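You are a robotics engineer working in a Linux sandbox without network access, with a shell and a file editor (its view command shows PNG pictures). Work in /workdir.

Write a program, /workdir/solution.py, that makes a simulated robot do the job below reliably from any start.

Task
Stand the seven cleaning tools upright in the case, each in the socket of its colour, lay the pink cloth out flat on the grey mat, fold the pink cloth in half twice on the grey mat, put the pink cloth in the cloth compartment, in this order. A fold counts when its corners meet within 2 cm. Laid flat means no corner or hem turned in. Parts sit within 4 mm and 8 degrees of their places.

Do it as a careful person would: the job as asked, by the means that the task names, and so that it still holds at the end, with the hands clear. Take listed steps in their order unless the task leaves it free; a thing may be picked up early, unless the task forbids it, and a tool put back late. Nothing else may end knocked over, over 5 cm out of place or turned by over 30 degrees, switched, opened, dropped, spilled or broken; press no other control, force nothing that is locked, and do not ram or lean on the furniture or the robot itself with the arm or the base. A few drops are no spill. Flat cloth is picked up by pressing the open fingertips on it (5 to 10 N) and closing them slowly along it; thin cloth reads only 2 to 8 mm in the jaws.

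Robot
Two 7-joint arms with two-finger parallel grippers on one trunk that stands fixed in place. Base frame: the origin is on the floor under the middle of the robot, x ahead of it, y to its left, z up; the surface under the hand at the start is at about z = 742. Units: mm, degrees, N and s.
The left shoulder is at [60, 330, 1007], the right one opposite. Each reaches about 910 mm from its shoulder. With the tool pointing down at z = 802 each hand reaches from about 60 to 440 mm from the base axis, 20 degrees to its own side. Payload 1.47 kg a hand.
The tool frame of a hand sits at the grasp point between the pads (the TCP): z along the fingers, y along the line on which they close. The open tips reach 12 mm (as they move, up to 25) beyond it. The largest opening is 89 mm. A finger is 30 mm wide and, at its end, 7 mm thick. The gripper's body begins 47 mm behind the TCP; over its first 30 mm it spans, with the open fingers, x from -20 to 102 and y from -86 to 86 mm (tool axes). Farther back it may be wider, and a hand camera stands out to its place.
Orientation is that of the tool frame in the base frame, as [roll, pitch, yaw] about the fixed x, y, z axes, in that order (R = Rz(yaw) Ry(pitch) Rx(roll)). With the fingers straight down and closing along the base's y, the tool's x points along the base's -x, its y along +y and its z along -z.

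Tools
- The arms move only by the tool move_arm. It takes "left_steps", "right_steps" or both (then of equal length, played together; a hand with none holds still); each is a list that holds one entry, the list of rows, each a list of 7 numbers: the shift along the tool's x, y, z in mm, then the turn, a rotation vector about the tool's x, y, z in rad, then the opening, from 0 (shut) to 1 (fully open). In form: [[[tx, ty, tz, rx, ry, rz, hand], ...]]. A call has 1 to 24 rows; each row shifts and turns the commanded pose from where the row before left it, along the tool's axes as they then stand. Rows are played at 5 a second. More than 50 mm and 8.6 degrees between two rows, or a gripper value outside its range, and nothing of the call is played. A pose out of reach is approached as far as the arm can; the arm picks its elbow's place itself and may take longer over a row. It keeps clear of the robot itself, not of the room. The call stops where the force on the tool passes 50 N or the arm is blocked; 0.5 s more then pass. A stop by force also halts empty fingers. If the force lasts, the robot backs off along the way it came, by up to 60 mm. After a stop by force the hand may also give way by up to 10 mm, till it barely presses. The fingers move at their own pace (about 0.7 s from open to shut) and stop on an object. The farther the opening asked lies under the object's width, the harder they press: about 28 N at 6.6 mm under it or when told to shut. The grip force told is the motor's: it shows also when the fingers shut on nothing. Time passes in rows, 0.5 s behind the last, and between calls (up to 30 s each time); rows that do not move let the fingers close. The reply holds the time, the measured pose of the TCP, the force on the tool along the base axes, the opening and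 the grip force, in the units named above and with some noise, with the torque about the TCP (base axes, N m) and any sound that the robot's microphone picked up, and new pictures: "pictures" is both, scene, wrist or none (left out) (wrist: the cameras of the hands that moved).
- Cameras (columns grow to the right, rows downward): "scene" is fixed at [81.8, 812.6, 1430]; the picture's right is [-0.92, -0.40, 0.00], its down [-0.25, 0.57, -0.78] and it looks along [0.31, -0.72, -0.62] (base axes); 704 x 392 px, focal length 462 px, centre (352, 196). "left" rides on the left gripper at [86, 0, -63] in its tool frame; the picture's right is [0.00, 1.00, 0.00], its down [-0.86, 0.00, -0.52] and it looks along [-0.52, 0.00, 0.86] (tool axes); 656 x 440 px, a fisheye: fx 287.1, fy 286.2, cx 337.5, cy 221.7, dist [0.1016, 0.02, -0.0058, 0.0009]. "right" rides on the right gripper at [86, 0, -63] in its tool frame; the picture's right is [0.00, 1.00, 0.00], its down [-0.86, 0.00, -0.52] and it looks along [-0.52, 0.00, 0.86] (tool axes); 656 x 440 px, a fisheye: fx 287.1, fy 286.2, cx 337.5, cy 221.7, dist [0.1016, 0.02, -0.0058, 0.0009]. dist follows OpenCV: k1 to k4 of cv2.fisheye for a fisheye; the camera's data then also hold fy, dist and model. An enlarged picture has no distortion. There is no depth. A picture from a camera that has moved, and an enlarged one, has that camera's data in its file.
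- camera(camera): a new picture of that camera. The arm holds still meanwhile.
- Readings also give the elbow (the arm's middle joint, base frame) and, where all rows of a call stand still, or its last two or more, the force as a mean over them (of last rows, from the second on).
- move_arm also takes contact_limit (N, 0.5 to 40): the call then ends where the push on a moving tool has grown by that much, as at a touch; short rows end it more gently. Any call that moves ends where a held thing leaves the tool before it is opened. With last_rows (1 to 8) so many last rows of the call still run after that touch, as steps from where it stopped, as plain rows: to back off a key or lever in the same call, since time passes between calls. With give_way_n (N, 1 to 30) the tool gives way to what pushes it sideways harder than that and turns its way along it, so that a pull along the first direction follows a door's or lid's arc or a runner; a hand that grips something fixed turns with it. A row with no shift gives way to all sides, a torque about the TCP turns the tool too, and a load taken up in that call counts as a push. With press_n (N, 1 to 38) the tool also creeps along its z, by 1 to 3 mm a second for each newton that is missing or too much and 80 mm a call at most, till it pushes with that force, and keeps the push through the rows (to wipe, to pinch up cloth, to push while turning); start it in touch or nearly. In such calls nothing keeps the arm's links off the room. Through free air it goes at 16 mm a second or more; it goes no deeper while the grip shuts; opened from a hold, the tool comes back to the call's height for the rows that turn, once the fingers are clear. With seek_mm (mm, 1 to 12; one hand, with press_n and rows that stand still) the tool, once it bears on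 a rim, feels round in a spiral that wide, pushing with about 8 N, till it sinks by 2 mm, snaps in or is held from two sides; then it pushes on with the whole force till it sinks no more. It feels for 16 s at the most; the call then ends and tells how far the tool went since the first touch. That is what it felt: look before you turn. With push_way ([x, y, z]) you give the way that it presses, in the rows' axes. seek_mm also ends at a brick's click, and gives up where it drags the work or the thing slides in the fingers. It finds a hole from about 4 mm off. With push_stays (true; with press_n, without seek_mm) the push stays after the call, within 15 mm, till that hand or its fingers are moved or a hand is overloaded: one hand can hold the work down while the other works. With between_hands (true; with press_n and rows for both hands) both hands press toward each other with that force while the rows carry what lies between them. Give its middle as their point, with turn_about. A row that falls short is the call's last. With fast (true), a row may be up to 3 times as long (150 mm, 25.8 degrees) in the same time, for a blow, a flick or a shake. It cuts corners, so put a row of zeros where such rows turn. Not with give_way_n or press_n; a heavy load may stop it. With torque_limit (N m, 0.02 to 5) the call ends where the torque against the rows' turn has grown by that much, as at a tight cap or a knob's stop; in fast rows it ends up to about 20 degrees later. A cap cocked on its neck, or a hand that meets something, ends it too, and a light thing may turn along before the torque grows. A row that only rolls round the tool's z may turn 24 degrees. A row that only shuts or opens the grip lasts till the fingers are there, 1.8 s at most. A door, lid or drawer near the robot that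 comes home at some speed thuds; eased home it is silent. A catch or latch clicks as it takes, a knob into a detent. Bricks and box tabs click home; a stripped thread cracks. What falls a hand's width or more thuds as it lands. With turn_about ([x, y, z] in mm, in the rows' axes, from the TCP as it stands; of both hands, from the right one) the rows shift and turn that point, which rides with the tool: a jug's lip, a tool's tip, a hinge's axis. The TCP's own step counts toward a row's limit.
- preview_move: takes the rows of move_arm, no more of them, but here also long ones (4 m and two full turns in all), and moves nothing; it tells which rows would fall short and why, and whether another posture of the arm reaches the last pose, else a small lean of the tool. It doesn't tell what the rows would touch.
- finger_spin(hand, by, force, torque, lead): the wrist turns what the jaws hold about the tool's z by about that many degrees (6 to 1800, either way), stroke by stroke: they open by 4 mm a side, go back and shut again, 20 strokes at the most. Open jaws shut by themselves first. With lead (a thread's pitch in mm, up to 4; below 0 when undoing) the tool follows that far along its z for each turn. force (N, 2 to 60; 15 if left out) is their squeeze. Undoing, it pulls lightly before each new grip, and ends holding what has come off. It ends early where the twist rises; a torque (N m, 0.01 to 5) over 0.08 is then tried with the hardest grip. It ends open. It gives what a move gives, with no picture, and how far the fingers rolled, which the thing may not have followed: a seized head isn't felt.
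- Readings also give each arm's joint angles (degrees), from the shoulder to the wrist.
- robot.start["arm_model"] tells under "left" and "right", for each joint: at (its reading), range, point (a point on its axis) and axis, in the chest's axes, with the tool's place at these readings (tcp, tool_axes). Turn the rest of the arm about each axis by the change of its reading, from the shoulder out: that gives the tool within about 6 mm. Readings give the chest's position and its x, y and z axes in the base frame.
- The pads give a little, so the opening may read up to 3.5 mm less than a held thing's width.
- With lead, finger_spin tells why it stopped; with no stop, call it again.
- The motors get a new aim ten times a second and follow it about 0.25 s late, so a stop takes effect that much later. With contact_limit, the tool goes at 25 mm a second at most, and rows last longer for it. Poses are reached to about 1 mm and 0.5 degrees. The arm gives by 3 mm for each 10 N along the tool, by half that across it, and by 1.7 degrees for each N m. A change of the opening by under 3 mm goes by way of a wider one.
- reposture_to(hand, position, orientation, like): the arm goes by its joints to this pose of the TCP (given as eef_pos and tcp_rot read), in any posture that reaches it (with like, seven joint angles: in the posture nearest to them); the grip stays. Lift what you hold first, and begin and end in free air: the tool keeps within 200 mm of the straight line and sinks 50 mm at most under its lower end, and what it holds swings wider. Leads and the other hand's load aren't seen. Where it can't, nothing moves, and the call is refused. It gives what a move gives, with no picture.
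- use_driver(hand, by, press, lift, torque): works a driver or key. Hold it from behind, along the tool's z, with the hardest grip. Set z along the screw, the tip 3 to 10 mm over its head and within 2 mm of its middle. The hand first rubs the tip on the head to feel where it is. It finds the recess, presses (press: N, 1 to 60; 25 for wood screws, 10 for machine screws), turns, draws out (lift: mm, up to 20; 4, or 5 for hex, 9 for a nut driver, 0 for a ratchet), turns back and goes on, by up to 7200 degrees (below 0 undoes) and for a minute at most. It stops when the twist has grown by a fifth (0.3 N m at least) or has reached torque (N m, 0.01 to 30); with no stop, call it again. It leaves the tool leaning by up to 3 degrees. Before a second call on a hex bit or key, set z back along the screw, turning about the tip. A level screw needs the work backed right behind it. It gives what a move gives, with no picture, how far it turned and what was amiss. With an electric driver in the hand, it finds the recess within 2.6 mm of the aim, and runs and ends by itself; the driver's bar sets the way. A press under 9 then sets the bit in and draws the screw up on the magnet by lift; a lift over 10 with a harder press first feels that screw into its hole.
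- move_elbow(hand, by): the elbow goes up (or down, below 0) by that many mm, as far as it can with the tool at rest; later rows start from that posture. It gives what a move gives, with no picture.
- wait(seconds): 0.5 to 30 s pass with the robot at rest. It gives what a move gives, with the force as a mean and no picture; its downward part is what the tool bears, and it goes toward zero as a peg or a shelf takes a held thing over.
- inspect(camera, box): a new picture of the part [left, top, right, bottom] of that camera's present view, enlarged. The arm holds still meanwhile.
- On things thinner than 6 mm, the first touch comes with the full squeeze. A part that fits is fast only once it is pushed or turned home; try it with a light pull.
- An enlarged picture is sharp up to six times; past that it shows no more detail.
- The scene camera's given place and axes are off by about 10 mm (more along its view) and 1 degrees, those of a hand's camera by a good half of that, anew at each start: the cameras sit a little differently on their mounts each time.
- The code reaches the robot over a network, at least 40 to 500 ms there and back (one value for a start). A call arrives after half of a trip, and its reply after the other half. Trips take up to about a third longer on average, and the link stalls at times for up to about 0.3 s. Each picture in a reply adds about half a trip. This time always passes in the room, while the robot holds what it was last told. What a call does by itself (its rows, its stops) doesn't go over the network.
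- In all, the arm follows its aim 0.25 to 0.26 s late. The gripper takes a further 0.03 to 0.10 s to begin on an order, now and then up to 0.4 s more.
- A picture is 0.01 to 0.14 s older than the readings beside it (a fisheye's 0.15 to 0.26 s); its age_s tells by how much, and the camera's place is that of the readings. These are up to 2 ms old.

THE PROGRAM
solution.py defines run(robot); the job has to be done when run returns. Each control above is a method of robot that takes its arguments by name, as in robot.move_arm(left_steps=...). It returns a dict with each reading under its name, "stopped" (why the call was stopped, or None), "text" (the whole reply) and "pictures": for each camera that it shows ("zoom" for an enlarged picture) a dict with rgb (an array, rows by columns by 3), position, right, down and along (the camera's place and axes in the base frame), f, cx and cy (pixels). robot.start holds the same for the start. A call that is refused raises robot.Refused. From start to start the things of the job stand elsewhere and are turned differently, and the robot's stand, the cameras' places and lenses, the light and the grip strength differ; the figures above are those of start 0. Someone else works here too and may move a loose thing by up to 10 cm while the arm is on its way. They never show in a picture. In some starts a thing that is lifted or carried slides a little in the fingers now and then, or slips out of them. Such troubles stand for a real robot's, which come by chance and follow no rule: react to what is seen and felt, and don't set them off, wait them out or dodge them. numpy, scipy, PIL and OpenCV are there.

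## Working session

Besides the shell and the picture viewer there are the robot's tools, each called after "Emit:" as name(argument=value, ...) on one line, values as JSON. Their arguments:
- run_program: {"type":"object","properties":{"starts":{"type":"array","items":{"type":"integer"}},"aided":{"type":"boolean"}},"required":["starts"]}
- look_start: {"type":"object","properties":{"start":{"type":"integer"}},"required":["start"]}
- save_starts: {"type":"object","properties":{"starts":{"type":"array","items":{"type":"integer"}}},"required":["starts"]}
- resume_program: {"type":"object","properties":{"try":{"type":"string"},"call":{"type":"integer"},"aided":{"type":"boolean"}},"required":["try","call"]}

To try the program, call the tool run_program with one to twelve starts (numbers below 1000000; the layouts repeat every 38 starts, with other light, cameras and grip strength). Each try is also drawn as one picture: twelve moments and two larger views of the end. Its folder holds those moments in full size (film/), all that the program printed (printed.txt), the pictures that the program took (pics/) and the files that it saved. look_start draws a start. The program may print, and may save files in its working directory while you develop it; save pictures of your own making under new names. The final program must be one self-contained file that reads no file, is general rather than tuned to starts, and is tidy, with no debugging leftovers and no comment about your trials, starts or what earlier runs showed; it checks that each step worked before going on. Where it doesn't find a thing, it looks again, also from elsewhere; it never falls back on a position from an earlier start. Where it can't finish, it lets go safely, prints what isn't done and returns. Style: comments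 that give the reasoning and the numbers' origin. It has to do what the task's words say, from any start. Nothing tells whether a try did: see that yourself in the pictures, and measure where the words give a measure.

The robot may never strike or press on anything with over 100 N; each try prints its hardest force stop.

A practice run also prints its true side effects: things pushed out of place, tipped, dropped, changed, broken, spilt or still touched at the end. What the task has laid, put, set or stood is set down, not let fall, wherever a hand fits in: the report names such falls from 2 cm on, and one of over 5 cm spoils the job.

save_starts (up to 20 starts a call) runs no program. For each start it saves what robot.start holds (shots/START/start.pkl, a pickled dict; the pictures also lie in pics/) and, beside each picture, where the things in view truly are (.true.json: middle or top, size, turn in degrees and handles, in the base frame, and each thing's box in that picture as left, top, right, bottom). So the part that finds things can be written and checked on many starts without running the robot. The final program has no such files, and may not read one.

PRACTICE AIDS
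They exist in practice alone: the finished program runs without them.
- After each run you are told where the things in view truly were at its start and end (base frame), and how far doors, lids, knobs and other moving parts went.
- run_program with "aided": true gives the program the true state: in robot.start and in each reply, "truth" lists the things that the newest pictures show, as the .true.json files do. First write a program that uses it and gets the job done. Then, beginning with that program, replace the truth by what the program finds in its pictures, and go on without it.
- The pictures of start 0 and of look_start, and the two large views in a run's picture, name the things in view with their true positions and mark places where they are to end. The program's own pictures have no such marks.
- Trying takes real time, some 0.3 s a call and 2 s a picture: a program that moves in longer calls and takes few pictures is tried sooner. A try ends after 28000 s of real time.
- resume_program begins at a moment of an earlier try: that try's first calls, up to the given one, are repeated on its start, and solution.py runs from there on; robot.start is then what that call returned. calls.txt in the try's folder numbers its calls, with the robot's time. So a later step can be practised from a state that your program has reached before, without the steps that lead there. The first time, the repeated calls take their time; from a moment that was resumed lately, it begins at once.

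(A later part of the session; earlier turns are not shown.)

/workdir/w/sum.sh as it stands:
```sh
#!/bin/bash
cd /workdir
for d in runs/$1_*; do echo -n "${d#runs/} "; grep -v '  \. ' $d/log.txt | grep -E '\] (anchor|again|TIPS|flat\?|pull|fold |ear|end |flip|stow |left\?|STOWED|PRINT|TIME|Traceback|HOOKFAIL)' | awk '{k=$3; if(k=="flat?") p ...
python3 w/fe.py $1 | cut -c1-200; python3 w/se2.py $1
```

Emit:
run_program(starts=[323,336,340,320,321,342,353,326,328,331,345,351], aided=true)

```text
start 323: the program ran to its end; ended at 3363 s after 1819 calls; force stops 0; side effects: none; picture: runs/103_start323/film.png
truly, at the start (base frame, mm): black kit case middle [659.0, 353.0, 755.0], turned 119.0 degrees; blue screen spray middle [372.0, 205.0, 788.0], turned -168.0 degrees; red air duster middle [423.0, 340.0, 792.0], turned 12.0 degrees; purple dropper bottle middle [349.0, 79.0, 781.0], turned -91.0 degrees; yellow keyboard brush middle [338.0, 393.0, 783.0], turned -73.0 degrees; green gel pot middle [418.0, 459.0, 768.0], turned -41.0 degrees; orange swab tube middle [345.0, 496.0, 782.0], turned 91.0 degrees; teal lens pen middle [425.0, 163.0, 750.0], turned 179.0 degrees; pink cloth middle [496.0, -84.0, 762.0], its own corners [[428.0, -37.0, 759.0], [480.0, -79.0, 743.0], [452.0, -138.0, 744.0], [548.0, 4.0, 743.0]], 26% lying open; grey mat top [510.0, -55.0, 742.0], turned -90.0 degrees; cloth compartment top [633.0, 401.0, 746.0], turned 119.0 degrees
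truly, at the end (base frame, mm): black kit case middle [659.0, 353.0, 755.0], turned 119.0 degrees; blue screen spray middle [664.0, 216.0, 794.0], turned -156.0 degrees; red air duster middle [717.0, 246.0, 798.0], turned 58.0 degrees; purple dropper bottle middle [773.0, 277.0, 785.0], turned -137.0 degrees; yellow keyboard brush middle [634.0, 258.0, 789.0], turned -55.0 degrees; green gel pot middle [672.0, 282.0, 774.0], turned -65.0 degrees; orange swab tube middle [716.0, 304.0, 788.0], turned 80.0 degrees; teal lens pen middle [753.0, 326.0, 784.0], turned -39.0 degrees; pink cloth middle [630.0, 406.0, 751.0], its own corners [[666.0, 488.0, 758.0], [673.0, 488.0, 760.0], [669.0, 489.0, 752.0], [662.0, 488.0, 758.0]], 27% lying open; grey mat top [510.0, -55.0, 742.0], turned -90.0 degrees; cloth compartment top [633.0, 401.0, 746.0], turned 119.0 degrees

start 336: the program ran to its end; ended at 5089 s after 2958 calls; force stops 0; side effects: none; picture: runs/103_start336/film.png
truly, at the start (base frame, mm): black kit case middle [593.0, 320.0, 755.0], turned 94.0 degrees; blue screen spray middle [417.0, 249.0, 788.0], turned -13.0 degrees; red air duster middle [521.0, 534.0, 792.0], turned -153.0 degrees; purple dropper bottle middle [399.0, 51.0, 781.0], turned -137.0 degrees; yellow keyboard brush middle [446.0, 326.0, 783.0], turned -111.0 degrees; green gel pot middle [425.0, 502.0, 768.0], turned 69.0 degrees; orange swab tube middle [491.0, 167.0, 752.0], turned -178.0 degrees; teal lens pen middle [454.0, 555.0, 778.0], turned -127.0 degrees; pink cloth middle [577.0, -49.0, 762.0], its own corners [[543.0, 37.0, 751.0], [571.0, -41.0, 743.0], [524.0, -82.0, 752.0], [648.0, 21.0, 743.0]], 27% lying open; grey mat top [560.0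, -55.0, 742.0], turned -90.0 degrees; cloth compartment top [589.0, 375.0, 746.0], turned 94.0 degrees
truly, at the end (base frame, mm): black kit case middle [588.0, 325.0, 755.0], turned 95.0 degrees; blue screen spray middle [538.0, 197.0, 794.0], turned -38.0 degrees; red air duster middle [599.0, 203.0, 798.0], turned -159.0 degrees; purple dropper bottle middle [662.0, 208.0, 785.0], turned -104.0 degrees; yellow keyboard brush middle [527.0, 249.0, 789.0], turned -104.0 degrees; green gel pot middle [572.0, 254.0, 774.0], turned 22.0 degrees; orange swab tube middle [621.0, 258.0, 788.0], turned 127.0 degrees; teal lens pen middle [663.0, 262.0, 784.0], turned 152.0 degrees; pink cloth middle [578.0, 373.0, 753.0], its own corners [[658.0, 330.0, 748.0], [654.0, 337.0, 750.0], [653.0, 340.0, 754.0], [659.0, 323.0, 747.0]], 23% lying open; grey mat top [560.0, -55.0, 742.0], turned -90.0 degrees; cloth compartment top [583.0, 379.0, 746.0], turned 95.0 degrees
truly, parts that move: light switch rocker turns from -7 (shut) to 7 (open) degrees: 7 at the start, 7 to 7 on the way, 7 at the end

start 340: the program crashed; ended at 2049 s after 1025 calls; force stops 0; side effects: none; picture: runs/103_start340/film.png
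truly, at the start (base frame, mm): black kit case middle [648.0, 271.0, 755.0], turned -99.0 degrees; blue screen spray middle [566.0, 38.0, 790.0], turned 18.0 degrees; red air duster middle [611.0, 476.0, 792.0], turned 30.0 degrees; purple dropper bottle middle [456.0, -54.0, 755.0], turned 121.0 degrees; yellow keyboard brush middle [463.0, 378.0, 783.0], turned -122.0 degrees; green gel pot middle [504.0, 498.0, 768.0], turned 95.0 degrees; orange swab tube middle [443.0, 312.0, 782.0], turned 113.0 degrees; teal lens pen middle [453.0, 230.0, 778.0], turned -149.0 degrees; pink cloth middle [547.0, -131.0, 761.0], its own corners [[485.0, -69.0, 743.0], [532.0, -159.0, 743.0], [560.0, -160.0, 762.0], [540.0, -50.0, 743.0]], 27% lying open; grey mat top [610.0, -105.0, 742.0], turned -90.0 degrees; cloth compartment top [639.0, 217.0, 746.0], turned -99.0 degrees
truly, at the end (base frame, mm): black kit case middle [648.0, 271.0, 755.0], turned -99.0 degrees; blue screen spray middle [729.0, 382.0, 794.0], turned 93.0 degrees; red air duster middle [668.0, 392.0, 798.0], turned 28.0 degrees; purple dropper bottle middle [606.0, 400.0, 785.0], turned 49.0 degrees; yellow keyboard brush middle [727.0, 329.0, 789.0], turned -151.0 degrees; green gel pot middle [683.0, 335.0, 774.0], turned 74.0 degrees; orange swab tube middle [633.0, 344.0, 788.0], turned 117.0 degrees; teal lens pen middle [592.0, 351.0, 784.0], turned -111.0 degrees; pink cloth middle [600.0, -132.0, 748.0], its own corners [[661.0, -291.0, 743.0], [766.0, -39.0, 743.0], [498.0, -7.0, 743.0], [453.0, -144.0, 756.0]], 77% lying open; grey mat top [610.0, -105.0, 742.0], turned -90.0 degrees; cloth compartment top [639.0, 217.0, 746.0], turned -99.0 degrees
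Traceback (most recent call last):
  File "solution.py", line 2528, in run
    stowed = packed and persist(folder.step, folder.let_go, 200, PATIENCE)
                        ~~~~~~~^^^^^^^^^^^^^^^^^^^^^^^^^^^^^^^^^^^^^^^^^^^
  File "solution.py", line 2516, in persist
    if step():
       ~~~~^^
  File "solution.py", line 2482, in step
    self.spread(outline)
    ~~~~~~~~~~~^^^^^^^^^
  File "solution.py", line 2609, in g
    def g(*a, **k): _safe(before, *a, **k); return f(*a, **k)
                                                   ~^^^^^^^^^
  File "solution.py", line 2136, in spread
    return self.pull(outline, self.pulls.pop(0))
           ~~~~~~~~~^^^^^^^^^^^^^^^^^^^^^^^^^^^^
  File "solution.py", line 2090, in pull
    for cost, poses in self.pinches({hand: touches(hand, at) for hand, at in stations.items()}, gaps[len(stations)])
                       ~~~~~~~~~~~~^^^^^^^^^^^^^^^^^^^^^^^^^^^^^^^^^^^^^^^^^^^^^^^^^^^^^^^^^^^^^^^^^^^^^^^^^^^^^^^^^
  File "solution.py", line 1625, in pinches
    usable = [[(cost, hand, Pose(pose.tcp, wrap(pose.yaw, hand.heading(pose.tcp)), pose.lean)) for cost, pose in choices
                                                                                                                 ^^^^^^^
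  File "solution.py", line 2080, in touches
    point = at_height(frame.to_base((inward[np.abs(along - station) < 15].min() + 24, station)), MAT_Z)
                                     ~~~~~~~~~~~~~~~~~~~~~~~~~~~~~~~~~~~~~~~~^^
ValueError: zero-size array to reduction operation minimum which has no identity

start 320: the program ran to its end; ended at 4799 s after 2278 calls; force stops 0; side effects: none; picture: runs/103_start320/film.png
truly, at the start (base frame, mm): black kit case middle [709.0, 109.0, 755.0], turned 101.0 degrees; blue screen spray middle [519.0, -80.0, 790.0], turned -90.0 degrees; red air duster middle [511.0, 335.0, 792.0], turned -143.0 degrees; purple dropper bottle middle [547.0, 26.0, 779.0], turned -122.0 degrees; yellow keyboard brush middle [517.0, 82.0, 783.0], turned -77.0 degrees; green gel pot middle [645.0, 350.0, 768.0], turned -175.0 degrees; orange swab tube middle [558.0, 207.0, 782.0], turned 16.0 degrees; teal lens pen middle [494.0, 1.0, 778.0], turned 67.0 degrees; pink cloth middle [659.0, -293.0, 764.0], its own corners [[574.0, -268.0, 754.0], [629.0, -322.0, 743.0], [652.0, -365.0, 750.0], [685.0, -213.0, 743.0]], 23% lying open; grey mat top [660.0, -255.0, 742.0], turned -90.0 degrees; cloth compartment top [699.0, 163.0, 746.0], turned 101.0 degrees
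truly, at the end (base frame, mm): black kit case middle [702.0, 94.0, 755.0], turned 102.0 degrees; blue screen spray middle [666.0, -38.0, 794.0], turned -48.0 degrees; red air duster middle [728.0, -25.0, 798.0], turned -148.0 degrees; purple dropper bottle middle [788.0, -13.0, 785.0], turned -167.0 degrees; yellow keyboard brush middle [649.0, 13.0, 789.0], turned -35.0 degrees; green gel pot middle [694.0, 23.0, 774.0], turned 162.0 degrees; orange swab tube middle [742.0, 32.0, 788.0], turned 30.0 degrees; teal lens pen middle [785.0, 41.0, 784.0], turned 85.0 degrees; pink cloth middle [697.0, 154.0, 754.0], its own corners [[750.0, 84.0, 776.0], [757.0, 88.0, 747.0], [758.0, 109.0, 764.0], [753.0, 92.0, 760.0]], 24% lying open; grey mat top [660.0, -255.0, 742.0], turned -90.0 degrees; cloth compartment top [690.0, 148.0, 746.0], turned 102.0 degrees; teal t-shirt middle [488.0, 736.0, 784.0], its own corners (two of the hem, then the upper outer ends) [[395.0, 728.0, 744.0], [499.0, 755.0, 742.0], [408.0, 608.0, 752.0], [420.0, 796.0, 741.0]], the middle of its top edge [599.0, 704.0, 744.0], 12% lying open
truly, parts that move: light switch rocker turns from -7 (shut) to 7 (open) degrees: 7 at the start, 7 to 7 on the way, 7 at the end

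start 321: the program ran to its end; ended at 5176 s after 2867 calls; force stops 0; side effects: none; picture: runs/103_start321/film.png
truly, at the start (base frame, mm): black kit case middle [672.0, 317.0, 755.0], turned -41.0 degrees; blue screen spray middle [417.0, 430.0, 788.0], turned 94.0 degrees; red air duster middle [430.0, 203.0, 792.0], turned -61.0 degrees; purple dropper bottle middle [439.0, -44.0, 781.0], turned 37.0 degrees; yellow keyboard brush middle [394.0, 356.0, 783.0], turned -106.0 degrees; green gel pot middle [419.0, 523.0, 768.0], turned -96.0 degrees; orange swab tube middle [489.0, 92.0, 782.0], turned -4.0 degrees; teal lens pen middle [423.0, 139.0, 778.0], turned 175.0 degrees; pink cloth middle [524.0, -75.0, 762.0], its own corners [[440.0, -13.0, 743.0], [513.0, -93.0, 743.0], [486.0, -123.0, 770.0], [533.0, 33.0, 743.0]], 28% lying open; cloth compartment top [713.0, 281.0, 746.0], turned -41.0 degrees
truly, at the end (base frame, mm): black kit case middle [672.0, 317.0, 755.0], turned -41.0 degrees; blue screen spray middle [622.0, 444.0, 794.0], turned 83.0 degrees; red air duster middle [581.0, 398.0, 798.0], turned 28.0 degrees; purple dropper bottle middle [540.0, 352.0, 785.0], turned 86.0 degrees; yellow keyboard brush middle [666.0, 415.0, 789.0], turned -76.0 degrees; green gel pot middle [635.0, 380.0, 774.0], turned -119.0 degrees; orange swab tube middle [603.0, 344.0, 788.0], turned 64.0 degrees; teal lens pen middle [574.0, 312.0, 784.0], turned -149.0 degrees; pink cloth middle [716.0, 289.0, 759.0], its own corners [[720.0, 208.0, 754.0], [733.0, 231.0, 754.0], [713.0, 196.0, 750.0], [720.0, 216.0, 757.0]], 22% lying open; grey mat top [560.0, -105.0, 742.0], turned -90.0 degrees; cloth compartment top [713.0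, 281.0, 746.0], turned -41.0 degrees

start 342: the program ran to its end; ended at 5245 s after 3327 calls; force stops 0; side effects: none; picture: runs/103_start342/film.png
truly, at the start (base frame, mm): black kit case middle [540.0, 179.0, 755.0], turned 2.0 degrees; blue screen spray middle [298.0, 127.0, 788.0], turned -58.0 degrees; red air duster middle [310.0, 373.0, 792.0], turned -61.0 degrees; purple dropper bottle middle [314.0, 265.0, 779.0], turned 150.0 degrees; yellow keyboard brush middle [262.0, 317.0, 783.0], turned -74.0 degrees; green gel pot middle [363.0, 462.0, 768.0], turned -102.0 degrees; orange swab tube middle [295.0, 69.0, 782.0], turned -18.0 degrees; teal lens pen middle [287.0, 18.0, 780.0], turned -5.0 degrees; pink cloth middle [400.0, -199.0, 762.0], its own corners [[334.0, -135.0, 757.0], [370.0, -204.0, 743.0], [356.0, -232.0, 774.0], [461.0, -152.0, 743.0]], 22% lying open; grey mat top [410.0, -155.0, 742.0], turned -90.0 degrees; cloth compartment top [595.0, 181.0, 746.0], turned 2.0 degrees; light switch rocker middle [736.0, -330.0, 1143.0], turned to 7.0 degrees (shut -7.0, open 7.0)
truly, at the end (base frame, mm): black kit case middle [540.0, 179.0, 755.0], turned 2.0 degrees; blue screen spray middle [417.0, 238.0, 794.0], turned -24.0 degrees; red air duster middle [418.0, 176.0, 798.0], turned -25.0 degrees; purple dropper bottle middle [420.0, 113.0, 785.0], turned 84.0 degrees; yellow keyboard brush middle [469.0, 247.0, 789.0], turned -58.0 degrees; green gel pot middle [470.0, 200.0, 774.0], turned -142.0 degrees; orange swab tube middle [472.0, 150.0, 788.0], turned -43.0 degrees; teal lens pen middle [474.0, 107.0, 784.0], turned 35.0 degrees; pink cloth middle [393.0, -160.0, 744.0], its own corners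 [[537.0, -287.0, 743.0], [274.0, -301.0, 749.0], [247.0, -30.0, 747.0], [518.0, -12.0, 743.0]], 99% lying open; grey mat top [410.0, -155.0, 742.0], turned -90.0 degrees; cloth compartment top [595.0, 181.0, 746.0], turned 2.0 degrees; light switch rocker middle [736.0, -330.0, 1143.0], turned to 7.0 degrees (shut -7.0, open 7.0)
truly, parts that move: light switch rocker turns from -7 (shut) to 7 (open) degrees: 7 at the start, 7 to 7 on the way, 7 at the end

start 353: the program ran to its end; ended at 615 s after 408 calls; force stops 0; side effects: none; picture: runs/103_start353/film.png
truly, at the start (base frame, mm): black kit case middle [751.0, 428.0, 755.0], turned -96.0 degrees; blue screen spray middle [471.0, 376.0, 788.0], turned 94.0 degrees; red air duster middle [535.0, 472.0, 792.0], turned 56.0 degrees; purple dropper bottle middle [509.0, 177.0, 781.0], turned 13.0 degrees; yellow keyboard brush middle [451.0, 460.0, 783.0], turned -55.0 degrees; green gel pot middle [463.0, 653.0, 768.0], turned 159.0 degrees; orange swab tube middle [476.0, 262.0, 782.0], turned -103.0 degrees; teal lens pen middle [528.0, 329.0, 778.0], turned 57.0 degrees; pink cloth middle [613.0, 66.0, 763.0], its own corners [[540.0, 122.0, 769.0], [594.0, 78.0, 743.0], [584.0, 11.0, 776.0], [631.0, 164.0, 743.0]], 28% lying open; grey mat top [610.0, 45.0, 742.0], turned -90.0 degrees; cloth compartment top [746.0, 373.0, 746.0], turned -96.0 degrees
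truly, at the end (base frame, mm): black kit case middle [751.0, 428.0, 755.0], turned -96.0 degrees; blue screen spray middle [471.0, 376.0, 788.0], turned 94.0 degrees; red air duster middle [535.0, 472.0, 792.0], turned 56.0 degrees; purple dropper bottle middle [460.0, 596.0, 779.0], turned 73.0 degrees; yellow keyboard brush middle [451.0, 460.0, 783.0], turned -55.0 degrees; green gel pot middle [781.0, 495.0, 774.0], turned 135.0 degrees; orange swab tube middle [476.0, 262.0, 782.0], turned -103.0 degrees; teal lens pen middle [528.0, 329.0, 778.0], turned 57.0 degrees; pink cloth middle [613.0, 66.0, 763.0], its own corners [[540.0, 122.0, 769.0], [594.0, 78.0, 743.0], [584.0, 11.0, 776.0], [631.0, 164.0, 743.0]], 28% lying open; grey mat top [610.0, 45.0, 742.0], turned -90.0 degrees; cloth compartment top [746.0, 373.0, 746.0], turned -96.0 degrees

start 326: the program ran to its end; ended at 5420 s after 2762 calls; force stops 0; side effects: none; picture: runs/103_start326/film.png
truly, at the start (base frame, mm): black kit case middle [748.0, 220.0, 755.0], turned 12.0 degrees; blue screen spray middle [466.0, 206.0, 788.0], turned -58.0 degrees; red air duster middle [613.0, 378.0, 792.0], turned 85.0 degrees; purple dropper bottle middle [470.0, 378.0, 779.0], turned 137.0 degrees; yellow keyboard brush middle [520.0, 229.0, 783.0], turned -53.0 degrees; green gel pot middle [457.0, 457.0, 768.0], turned 148.0 degrees; orange swab tube middle [481.0, 85.0, 782.0], turned -151.0 degrees; teal lens pen middle [554.0, 402.0, 778.0], turned -142.0 degrees; pink cloth middle [583.0, -103.0, 762.0], its own corners [[494.0, -73.0, 752.0], [556.0, -118.0, 743.0], [572.0, -158.0, 754.0], [605.0, 0.0, 743.0]], 25% lying open; grey mat top [610.0, -155.0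, 742.0], turned -90.0 degrees; cloth compartment top [802.0, 232.0, 746.0], turned 12.0 degrees
truly, at the end (base frame, mm): black kit case middle [748.0, 220.0, 755.0], turned 12.0 degrees; blue screen spray middle [616.0, 255.0, 794.0], turned -49.0 degrees; red air duster middle [630.0, 194.0, 798.0], turned 24.0 degrees; purple dropper bottle middle [642.0, 135.0, 785.0], turned 111.0 degrees; yellow keyboard brush middle [667.0, 273.0, 789.0], turned -116.0 degrees; green gel pot middle [676.0, 228.0, 774.0], turned 107.0 degrees; orange swab tube middle [685.0, 180.0, 788.0], turned 177.0 degrees; teal lens pen middle [696.0, 139.0, 784.0], turned -168.0 degrees; pink cloth middle [629.0, -176.0, 745.0], its own corners [[484.0, -50.0, 743.0], [749.0, -29.0, 743.0], [723.0, -293.0, 743.0], [513.0, -320.0, 755.0]], 92% lying open; grey mat top [610.0, -155.0, 742.0], turned -90.0 degrees; cloth compartment top [802.0, 232.0, 746.0], turned 12.0 degrees; teal t-shirt middle [438.0, 836.0, 784.0], its own corners (two of the hem, then the upper outer ends) [[345.0, 828.0, 744.0], [449.0, 855.0, 742.0], [358.0, 708.0, 752.0], [370.0, 896.0, 741.0]], the middle of its top edge [549.0, 804.0, 744.0], 12% lying open
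truly, parts that move: light switch rocker turns from -7 (shut) to 7 (open) degrees: 7 at the start, 7 to 7 on the way, 7 at the end

start 328: the program ran to its end; ended at 3099 s after 1528 calls; force stops 0; side effects: none; picture: runs/103_start328/film.png
truly, at the start (base frame, mm): black kit case middle [729.0, 245.0, 755.0], turned -18.0 degrees; blue screen spray middle [514.0, 87.0, 788.0], turned 170.0 degrees; red air duster middle [454.0, 445.0, 792.0], turned -135.0 degrees; purple dropper bottle middle [462.0, 76.0, 779.0], turned 58.0 degrees; yellow keyboard brush middle [505.0, 335.0, 783.0], turned -68.0 degrees; green gel pot middle [517.0, 400.0, 768.0], turned 171.0 degrees; orange swab tube middle [626.0, 80.0, 782.0], turned -95.0 degrees; teal lens pen middle [489.0, 277.0, 778.0], turned -99.0 degrees; pink cloth middle [620.0, -102.0, 761.0], its own corners [[538.0, -55.0, 760.0], [597.0, -94.0, 743.0], [589.0, -167.0, 757.0], [664.0, -21.0, 743.0]], 26% lying open; grey mat top [610.0, -155.0, 742.0], turned -90.0 degrees; cloth compartment top [781.0, 228.0, 746.0], turned -18.0 degrees
truly, at the end (base frame, mm): black kit case middle [729.0, 245.0, 755.0], turned -18.0 degrees; blue screen spray middle [633.0, 343.0, 794.0], turned -160.0 degrees; red air duster middle [614.0, 284.0, 798.0], turned 134.0 degrees; purple dropper bottle middle [594.0, 224.0, 785.0], turned 59.0 degrees; yellow keyboard brush middle [684.0, 333.0, 789.0], turned -16.0 degrees; green gel pot middle [671.0, 288.0, 774.0], turned -152.0 degrees; orange swab tube middle [656.0, 242.0, 788.0], turned -16.0 degrees; teal lens pen middle [642.0, 201.0, 784.0], turned -104.0 degrees; pink cloth middle [777.0, 232.0, 755.0], its own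 corners [[815.0, 153.0, 758.0], [810.0, 149.0, 758.0], [816.0, 150.0, 747.0], [816.0, 156.0, 758.0]], 23% lying open; grey mat top [610.0, -155.0, 742.0], turned -90.0 degrees; cloth compartment top [781.0, 228.0, 746.0], turned -18.0 degrees; teal t-shirt middle [439.0, 836.0, 784.0], its own corners (two of the hem, then the upper outer ends) [[345.0, 828.0, 744.0], [449.0, 855.0, 742.0], [358.0, 708.0, 752.0], [370.0, 896.0, 741.0]], the middle of its top edge [549.0, 804.0, 744.0], 12% lying open
truly, parts that move: light switch rocker turns from -7 (shut) to 7 (open) degrees: 7 at the start, 7 to 7 on the way, 7 at the end

start 331: the program ran to its end; ended at 1500 s after 855 calls; force stops 0; side effects: none; picture: runs/103_start331/film.png
truly, at the start (base frame, mm): black kit case middle [733.0, 371.0, 755.0], turned 97.0 degrees; blue screen spray middle [535.0, 479.0, 788.0], turned 108.0 degrees; red air duster middle [572.0, 226.0, 792.0], turned -95.0 degrees; purple dropper bottle middle [571.0, 315.0, 779.0], turned -171.0 degrees; yellow keyboard brush middle [520.0, 380.0, 783.0], turned -73.0 degrees; green gel pot middle [505.0, 314.0, 768.0], turned 175.0 degrees; orange swab tube middle [476.0, 245.0, 782.0], turned 89.0 degrees; teal lens pen middle [514.0, 164.0, 778.0], turned -9.0 degrees; pink cloth middle [589.0, -170.0, 765.0], its own corners [[535.0, -95.0, 760.0], [574.0, -154.0, 743.0], [561.0, -210.0, 744.0], [644.0, -94.0, 743.0]], 26% lying open; grey mat top [610.0, -105.0, 742.0], turned -90.0 degrees; cloth compartment top [726.0, 426.0, 746.0], turned 97.0 degrees
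truly, at the end (base frame, mm): black kit case middle [733.0, 371.0, 755.0], turned 97.0 degrees; blue screen spray middle [686.0, 242.0, 794.0], turned 59.0 degrees; red air duster middle [748.0, 249.0, 798.0], turned -13.0 degrees; purple dropper bottle middle [810.0, 257.0, 785.0], turned -154.0 degrees; yellow keyboard brush middle [674.0, 294.0, 789.0], turned -75.0 degrees; green gel pot middle [718.0, 301.0, 774.0], turned 154.0 degrees; orange swab tube middle [768.0, 306.0, 788.0], turned 96.0 degrees; teal lens pen middle [810.0, 311.0, 784.0], turned -11.0 degrees; pink cloth middle [729.0, 429.0, 755.0], its own corners [[790.0, 498.0, 755.0], [793.0, 493.0, 756.0], [795.0, 486.0, 747.0], [792.0, 487.0, 751.0]], 25% lying open; grey mat top [610.0, -105.0, 742.0], turned -90.0 degrees; cloth compartment top [726.0, 426.0, 746.0], turned 97.0 degrees
truly, parts that move: light switch rocker turns from -7 (shut) to 7 (open) degrees: 7 at the start, 7 to 7 on the way, 7 at the end

start 345: the program ran to its end; ended at 757 s after 467 calls; force stops 0; side effects: none; picture: runs/103_start345/film.png
truly, at the start (base frame, mm): black kit case middle [672.0, 315.0, 755.0], turned 13.0 degrees; blue screen spray middle [553.0, 66.0, 788.0], turned 11.0 degrees; red air duster middle [450.0, 151.0, 792.0], turned -50.0 degrees; purple dropper bottle middle [428.0, -56.0, 781.0], turned -80.0 degrees; yellow keyboard brush middle [443.0, 336.0, 783.0], turned -77.0 degrees; green gel pot middle [453.0, 438.0, 768.0], turned 4.0 degrees; orange swab tube middle [562.0, 144.0, 782.0], turned -163.0 degrees; teal lens pen middle [466.0, 382.0, 778.0], turned -94.0 degrees; pink cloth middle [561.0, -197.0, 761.0], its own corners [[505.0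, -134.0, 760.0], [548.0, -186.0, 743.0], [507.0, -233.0, 763.0], [634.0, -123.0, 743.0]], 28% lying open; grey mat top [560.0, -155.0, 742.0], turned -90.0 degrees; cloth compartment top [726.0, 327.0, 746.0], turned 13.0 degrees
truly, at the end (base frame, mm): black kit case middle [672.0, 315.0, 755.0], turned 13.0 degrees; blue screen spray middle [540.0, 349.0, 794.0], turned 45.0 degrees; red air duster middle [554.0, 289.0, 798.0], turned -79.0 degrees; purple dropper bottle middle [568.0, 228.0, 785.0], turned -58.0 degrees; yellow keyboard brush middle [591.0, 367.0, 789.0], turned -179.0 degrees; green gel pot middle [600.0, 322.0, 774.0], turned -47.0 degrees; orange swab tube middle [610.0, 273.0, 788.0], turned 156.0 degrees; teal lens pen middle [621.0, 233.0, 784.0], turned -111.0 degrees; pink cloth middle [727.0, 328.0, 751.0], its own corners [[773.0, 404.0, 756.0], [780.0, 404.0, 747.0], [784.0, 400.0, 750.0], [778.0, 402.0, 754.0]], 24% lying open; grey mat top [560.0, -155.0, 742.0], turned -90.0 degrees; cloth compartment top [726.0, 327.0, 746.0], turned 13.0 degrees; teal t-shirt middle [388.0, 836.0, 784.0], its own corners (two of the hem, then the upper outer ends) [[295.0, 828.0, 744.0], [399.0, 855.0, 742.0], [308.0, 708.0, 752.0], [320.0, 896.0, 741.0]], the middle of its top edge [499.0, 804.0, 744.0], 12% lying open
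truly, parts that move: light switch rocker turns from -7 (shut) to 7 (open) degrees: 7 at the start, 7 to 7 on the way, 7 at the end

start 351: the program ran to its end; ended at 4776 s after 2463 calls; force stops 0; side effects: none; picture: runs/103_start351/film.png
truly, at the start (base frame, mm): black kit case middle [580.0, 220.0, 755.0], turned -74.0 degrees; blue screen spray middle [399.0, 236.0, 788.0], turned -19.0 degrees; red air duster middle [460.0, 444.0, 792.0], turned 116.0 degrees; purple dropper bottle middle [333.0, 117.0, 779.0], turned -136.0 degrees; yellow keyboard brush middle [421.0, 291.0, 783.0], turned -114.0 degrees; green gel pot middle [369.0, 367.0, 768.0], turned 124.0 degrees; orange swab tube middle [402.0, 175.0, 782.0], turned 165.0 degrees; teal lens pen middle [400.0, 84.0, 778.0], turned 121.0 degrees; pink cloth middle [501.0, -100.0, 762.0], its own corners [[445.0, -28.0, 758.0], [492.0, -92.0, 743.0], [451.0, -143.0, 754.0], [560.0, -18.0, 743.0]], 26% lying open; grey mat top [510.0, -155.0, 742.0], turned -90.0 degrees; cloth compartment top [595.0, 167.0, 746.0], turned -74.0 degrees
truly, at the end (base frame, mm): black kit case middle [580.0, 219.0, 755.0], turned -74.0 degrees; blue screen spray middle [607.0, 354.0, 794.0], turned 0.0 degrees; red air duster middle [548.0, 337.0, 798.0], turned 136.0 degrees; purple dropper bottle middle [488.0, 320.0, 785.0], turned -98.0 degrees; yellow keyboard brush middle [628.0, 305.0, 789.0], turned -131.0 degrees; green gel pot middle [584.0, 292.0, 774.0], turned 113.0 degrees; orange swab tube middle [535.0, 278.0, 788.0], turned -167.0 degrees; teal lens pen middle [494.0, 267.0, 784.0], turned 122.0 degrees; pink cloth middle [601.0, 173.0, 755.0], its own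 corners [[651.0, 253.0, 758.0], [628.0, 229.0, 753.0], [637.0, 229.0, 756.0], [646.0, 255.0, 758.0]], 25% lying open; grey mat top [510.0, -155.0, 742.0], turned -90.0 degrees; cloth compartment top [595.0, 166.0, 746.0], turned -74.0 degrees; teal t-shirt middle [338.0, 836.0, 784.0], its own corners (two of the hem, then the upper outer ends) [[245.0, 828.0, 744.0], [349.0, 855.0, 742.0], [258.0, 708.0, 752.0], [270.0, 896.0, 741.0]], the middle of its top edge [449.0, 804.0, 744.0], 12% lying open
truly, parts that move: light switch rocker turns from -7 (shut) to 7 (open) degrees: 7 at the start, 7 to 7 on the way, 7 at the end
```

```bash
cd /workdir; python3 w/rounds.py 103; w/sum.sh 103 | cut -c1-260 | head -70
```

```text
103_320 24 +l +l +l +l +l <[00s] the cloth did not come open> 23 <[00s] the cloth hangs bunched up> 19 <[00s] the cloth hangs bunched up> 24 <[00s] the cloth hangs bunched up> 28 +r +r +l +r +l <[00s] the cloth did not come open> 19 +r +r +r +r +r <[00s] the c
103_321 27 84 p102 ear 102 fold HOOKFAIL HOOKFAIL HOOKFAIL flip HOOKFAIL HOOKFAIL T15/ T10/ T21/ 25 85 p102 ear 102 ear 101 p102 fold HOOKFAIL HOOKFAIL HOOKFAIL flip HOOKFAIL HOOKFAIL T5/ T8/ T14/ stow HOOKFAIL left?0.0 HOOKFAIL STOWEDFalse +r +l +r <[00s] the
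103_323 <[00s] stopped in row 2 (left hand): the held thing left the tool; > <[00s] the red air duster did not go into its socket> 26 81 p102 p102 p103 ear 103 ear 102 p102 ear 103 fold HOOKFAIL HOOKFAIL HOOKFAIL flip HOOKFAIL HOOKFAIL T6/ T11/ T16/ stow HOOKF
103_326 26 +r 74 p101 p102 fold HOOKFAIL HOOKFAIL HOOKFAIL flip HOOKFAIL HOOKFAIL 25 67 p77 p78 E<[00s] the left arm fell short> 30 E<[00s] the cloth is not where it was laid> 26 43 E+l 80 p101 p101 p102 p102 p103 p102 E79 p98 p98 p93 p94 p102 p101 ear 100 E83
103_328 <[00s] stopped in row 4 (left hand): the held thing left the tool; > 26 +r 66 p90 p100 p102 p101 fold HOOKFAIL HOOKFAIL HOOKFAIL flip HOOKFAIL HOOKFAIL T15/ T14/ T13/ stow HOOKFAIL left?0.0 HOOKFAIL T18/ T18/ T19/ STOWEDFalse <[00s] the cloth hangs bun
103_331 <[00s] stopped in row 3 (left hand): the held thing left the tool; > 27 +r +r 76 p100 p99 p102 fold HOOKFAIL HOOKFAIL HOOKFAIL flip HOOKFAIL HOOKFAIL T2/ T7/ T2/ stow HOOKFAIL left?0.0 HOOKFAIL T57/ STOWEDFalse +r 79 p99 p101 ear 101 fold HOOKFAIL HOOK
103_336 26 +r 83 p101 p100 fold HOOKFAIL HOOKFAIL HOOKFAIL flip HOOKFAIL HOOKFAIL 27 <[00s] the cloth hangs bunched up> 28 31 E<[00s] the cloth is not where it was laid> 22 <[00s] the cloth hangs bunched up> 34 +r 78 p100 p97 p100 p101 p102 p101 E84 p101 p99 p
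103_340 28 47 83 p102 fold HOOKFAIL HOOKFAIL HOOKFAIL flip HOOKFAIL HOOKFAIL T8/ T7/ T13/ stow HOOKFAIL left?0.0 HOOKFAIL T14/ T14/ T21/ STOWEDFalse 87 p102 fold HOOKFAIL HOOKFAIL HOOKFAIL flip HOOKFAIL HOOKFAIL T8/ T11/ T14/ stow HOOKFAIL left?0.0 HOOKFAIL T1
103_342 23 69 p85 p85 p76 81 p99 p100 ear 100 fold HOOKFAIL HOOKFAIL HOOKFAIL flip HOOKFAIL HOOKFAIL T16/ T20/ 25 +l +r +r 77 p89 p93 p91 p92 p98 p100 E80 p98 p98 p102 fold HOOKFAIL HOOKFAIL HOOKFAIL flip HOOKFAIL HOOKFAIL T6/ T8/ T9/ stow HOOKFAIL left?0.0 HO
103_345 28 82 p101 p102 fold HOOKFAIL HOOKFAIL HOOKFAIL flip HOOKFAIL HOOKFAIL T4/ T7/ T10/ stow HOOKFAIL HOOKFAIL T12/ T11/ T13/ STOWEDTrue <[00s] The kit is packed.> 
103_351 26 83 p101 fold HOOKFAIL HOOKFAIL HOOKFAIL flip HOOKFAIL HOOKFAIL T16/ T9/ T21/ 25 +r 69 p89 p90 p91 p99 p98 p99 E85 p102 fold HOOKFAIL HOOKFAIL HOOKFAIL flip HOOKFAIL HOOKFAIL T18/ T13/ T19/ 25 83 p102 fold HOOKFAIL HOOKFAIL HOOKFAIL flip HOOKFAIL HOO
103_353 <[00s] stopped in row 12 (left hand): the held thing left the tool;> <[00s] the purple dropper bottle is no longer where it was> <[00s] the purple dropper bottle is no longer where it was> <[00s] the purple dropper bottle is no longer where it was> <[0

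103_320 [12,19] g3.2 g2.5 s[123,146,270,274] m8 s[135,138,143,144] m9
103_321 [12,12] g2.7 g2.3 s[126,140,271,274] m9 s[134,137,139,141] m5 g7.8 g3.0 g2.3
103_321 [12,12] g3.2 g2.4 s[121,143,276,277] m6 s[136,139,141,143] m8
103_321 [11,11] g3.2 g2.5 s[126,143,271,280] m6 s[138,139,140,144] m4
103_321 [12,12] g3.1 g2.5 s[139,139,274,278] m19 g2.4 g2.4 g2.5 g2.2 g2.4 g2.8
103_321 [11,11] g2.9 g3.2 s[125,141,278,280] m14 g2.2 g2.3 g10.1
103_321 [11,11] g2.7 g2.5 s[138,141,274,277] m7 s[129,131,138,146] m3
103_323 [11,11] g3.0 g3.7 s[125,127,276,277] m10 s[124,134,135,142] m4
103_323 [11,11] g4.0 g2.6 s[121,142,277,277] m4 s[135,138,139,142] m4 g10.4 g2.9 g1.9 g3.2 g1.8 g2.8
103_323 [12,12] g2.6 g3.2 s[122,143,274,278] m7 s[138,138,140,145] m2 g2.5 g3.9 g2.9
103_323 [12,12] g3.0 g3.2 s[126,131,273,277] m9 s[129,138,142,145] m4 g2.5 g9.5 g2.6 g2.8 g2.4
103_323 [12,12] g2.5 g2.5 s[138,139,273,275] m5 s[138,138,141,144] m4
103_326 [12,12] g3.5 g3.6 s[126,130,269,282] m10 s[118,142,144,150] m8 g2.4 g2.2 g8.6 g3.2 g2.7 g2.4 g2.8 g2.4 g3.4 g8.9 g4.1 g2.5 g2.4 g2.4 g2.3 g2.0 g9.1
103_326 [12,12] g2.4 g3.6 s[124,140,276,276] m10 s[135,139,141,142] m2 g4.5 g2.3 g3.3 g2.4 g3.0 g2.5 g2.2 g2.4
103_326 [12,12] g2.5 g3.7 s[121,145,274,275] m9 s[139,139,141,144] m5 g5.2 g1.9 g2.4 g2.4 g4.4 g3.2 g3.6 g2.1 g2.4 g1.8 g2.6 g8.8 g1.9 g3.5 g2.5
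103_326 [12,12] g9.6 g2.5
103_326 [12,12] g3.4 g2.4 s[132,142,276,282] m9 s[134,137,142,142] m10 g10.5 g2.7 g3.0 g3.5 g7.2 g2.5 g3.3 g8.5 g2.8 g3.6 g2.0 g2.6 g2.0 g2.7 g2.8 g2.3 g2.2 g3.5 g3.8 g5.5 g3.7 g1.5 g2.7 g3.9 g2.7 g4.
103_328 [12,12] g2.9 g2.2 s[123,144,266,279] m6 s[130,136,143,145] m8
103_328 [12,12] g3.4 g2.6 s[122,139,272,276] m12 s[137,140,140,140] m10 g3.0 g1.9 g2.4 g3.4 g2.9 g3.0 g2.3 g2.5 g2.6
103_328 [12,12] g3.5 g2.6 s[122,143,274,278] m5 s[136,138,142,142] m9 g9.1 g2.9 g2.9 g3.3 g2.8
103_328 [12,12] g2.1 g3.2 s[123,144,274,280] m5 s[139,140,140,141] m1
103_331 [12,12] g3.3 g3.2 s[125,126,273,277] m3 s[127,130,141,142] m2
103_331 [11,11] g3.3 g2.3 s[126,145,268,277] m6 s[133,138,138,142] m5
103_336 [12,12] g3.2 g3.4 s[126,142,269,282] m7 s[135,146,147,149] m5 g2.4 g2.9 g2.4 g2.2 g2.3 g2.5 g3.3 g2.9 g2.6 g2.4 g2.5 g2.6 g2.3 g2.5 g2.3 g2.4 g2.4 g2.5 g2.0 g2.1
103_336 [12,12] g3.4 g9.4
103_336 [11,11] g3.2 g2.5 s[120,140,271,280] m7 s[137,139,141,143] m4 g3.8 g5.3 g2.4 g2.2 g2.8 g2.6 g2.8 g3.9 g1.8 g3.3 g3.5 g1.6
103_336 [11,12] g3.3 g9.7
103_336 [12,12] g3.0 g3.0 s[126,130,276,280] m11 s[132,140,140,141] m6 g2.3 g2.9 g2.2 g3.6
103_336 [11,11] g3.3 g3.3 s[124,127,271,274] m5 s[127,131,131,141] m2
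103_340 [12,12] g3.3 g2.5 s[123,136,275,278] m7 s[137,137,140,140] m5
103_340 [12,12] g3.2 g3.6 s[126,127,272,278] m6 s[126,130,137,140] m3
103_342 [12,12] g3.8 g2.8 s[124,128,281,285] m7 s[125,139,146,147] m7 g4.5 g2.8 g2.4 g2.5 g3.1 g5.3 g2.5 g2.5
103_342 [12,12] g3.6 g3.5 s[124,130,275,282] m5 s[128,129,140,141] m3
103_342 [12,12] g3.5 g3.1 s[122,127,279,280] m6 s[123,130,136,140] m4 g4.1 g2.2 g3.1 g2.2 g2.4 g4.0 g3.4 g2.8 g8.1 g2.4 g3.0 g2.2 g2.3 g2.3
103_345 [12,12] g3.2 g2.9 s[126,126,276,277] m8 s[125,135,140,142] m3
103_351 [12,12] g3.3 g2.3 s[124,142,273,276] m9 s[135,138,141,141] m5 g6.5 g2.5 g2.3 g2.6 g2.4 g2.5
103_351 [12,12] g3.0 g2.3 s[121,141,272,276] m8 s[137,138,138,140] m9 g8.7 g8.0 g2.5
103_351 [11,11] g2.3 g3.1 s[121,146,274,279] m6 s[139,141,142,143] m3
103_351 [12,12] g3.0 g2.5 s[122,136,275,275] m8 s[133,137,142,142] m6
103_351 [12,12] g3.0 g3.2 s[121,145,275,281] m5 s[138,140,140,141] m3 g2.3 g3.6 g2.6 g2.5
103_351 [11,11] g2.9 g2.9 s[125,127,268,277] m9 s[128,129,137,139] m3
103_351 [12,12] g2.6 g3.3 s[121,144,272,274] m12 s[138,138,139,142] m2 g3.9 g2.4 g2.3 g2.3 g2.8 g4.1 g8.5 g2.0 g3.3 g2.5 g2.8 g2.5 g2.5 g2.5
103_351 [12,12] g3.5 g3.3 s[126,128,274,275] m6 s[127,130,138,139] m2
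/workdir/runs/103_start320 IndexError('list index out of range')
/workdir/runs/103_start321 IndexError('list index out of range')
/workdir/runs/103_start321 IndexError('list index out of range')
/workdir/runs/103_start321 IndexError('list index out of range')
/workdir/runs/103_start323 IndexError('list index out of range')
/workdir/runs/103_start323 IndexError('list index out of range')
/workdir/runs/103_start323 IndexError('list index out of range')
/workdir/runs/103_start328 IndexError('list index out of range')
/workdir/runs/103_start328 IndexError('list index out of range')
/workdir/runs/103_start331 IndexError('list index out of range')
/workdir/runs/103_start331 IndexError('list index out of range')
/workdir/runs/103_start336 IndexError('list index out of range')
/workdir/runs/103_start340 IndexError('list index out of range')
/workdir/runs/103_start340 IndexError('list index out of range')Traceback (most recent call last):
  File "/workdir/w/rounds.py", line 20, in <module>
    if w[0]=='AIM': out.append('aim'+re.findall(r'-?\d+',t)[0])
                                     ~~~~~~~~~~~~~~~~~~~~~~^^^
IndexError: list index out of range
```

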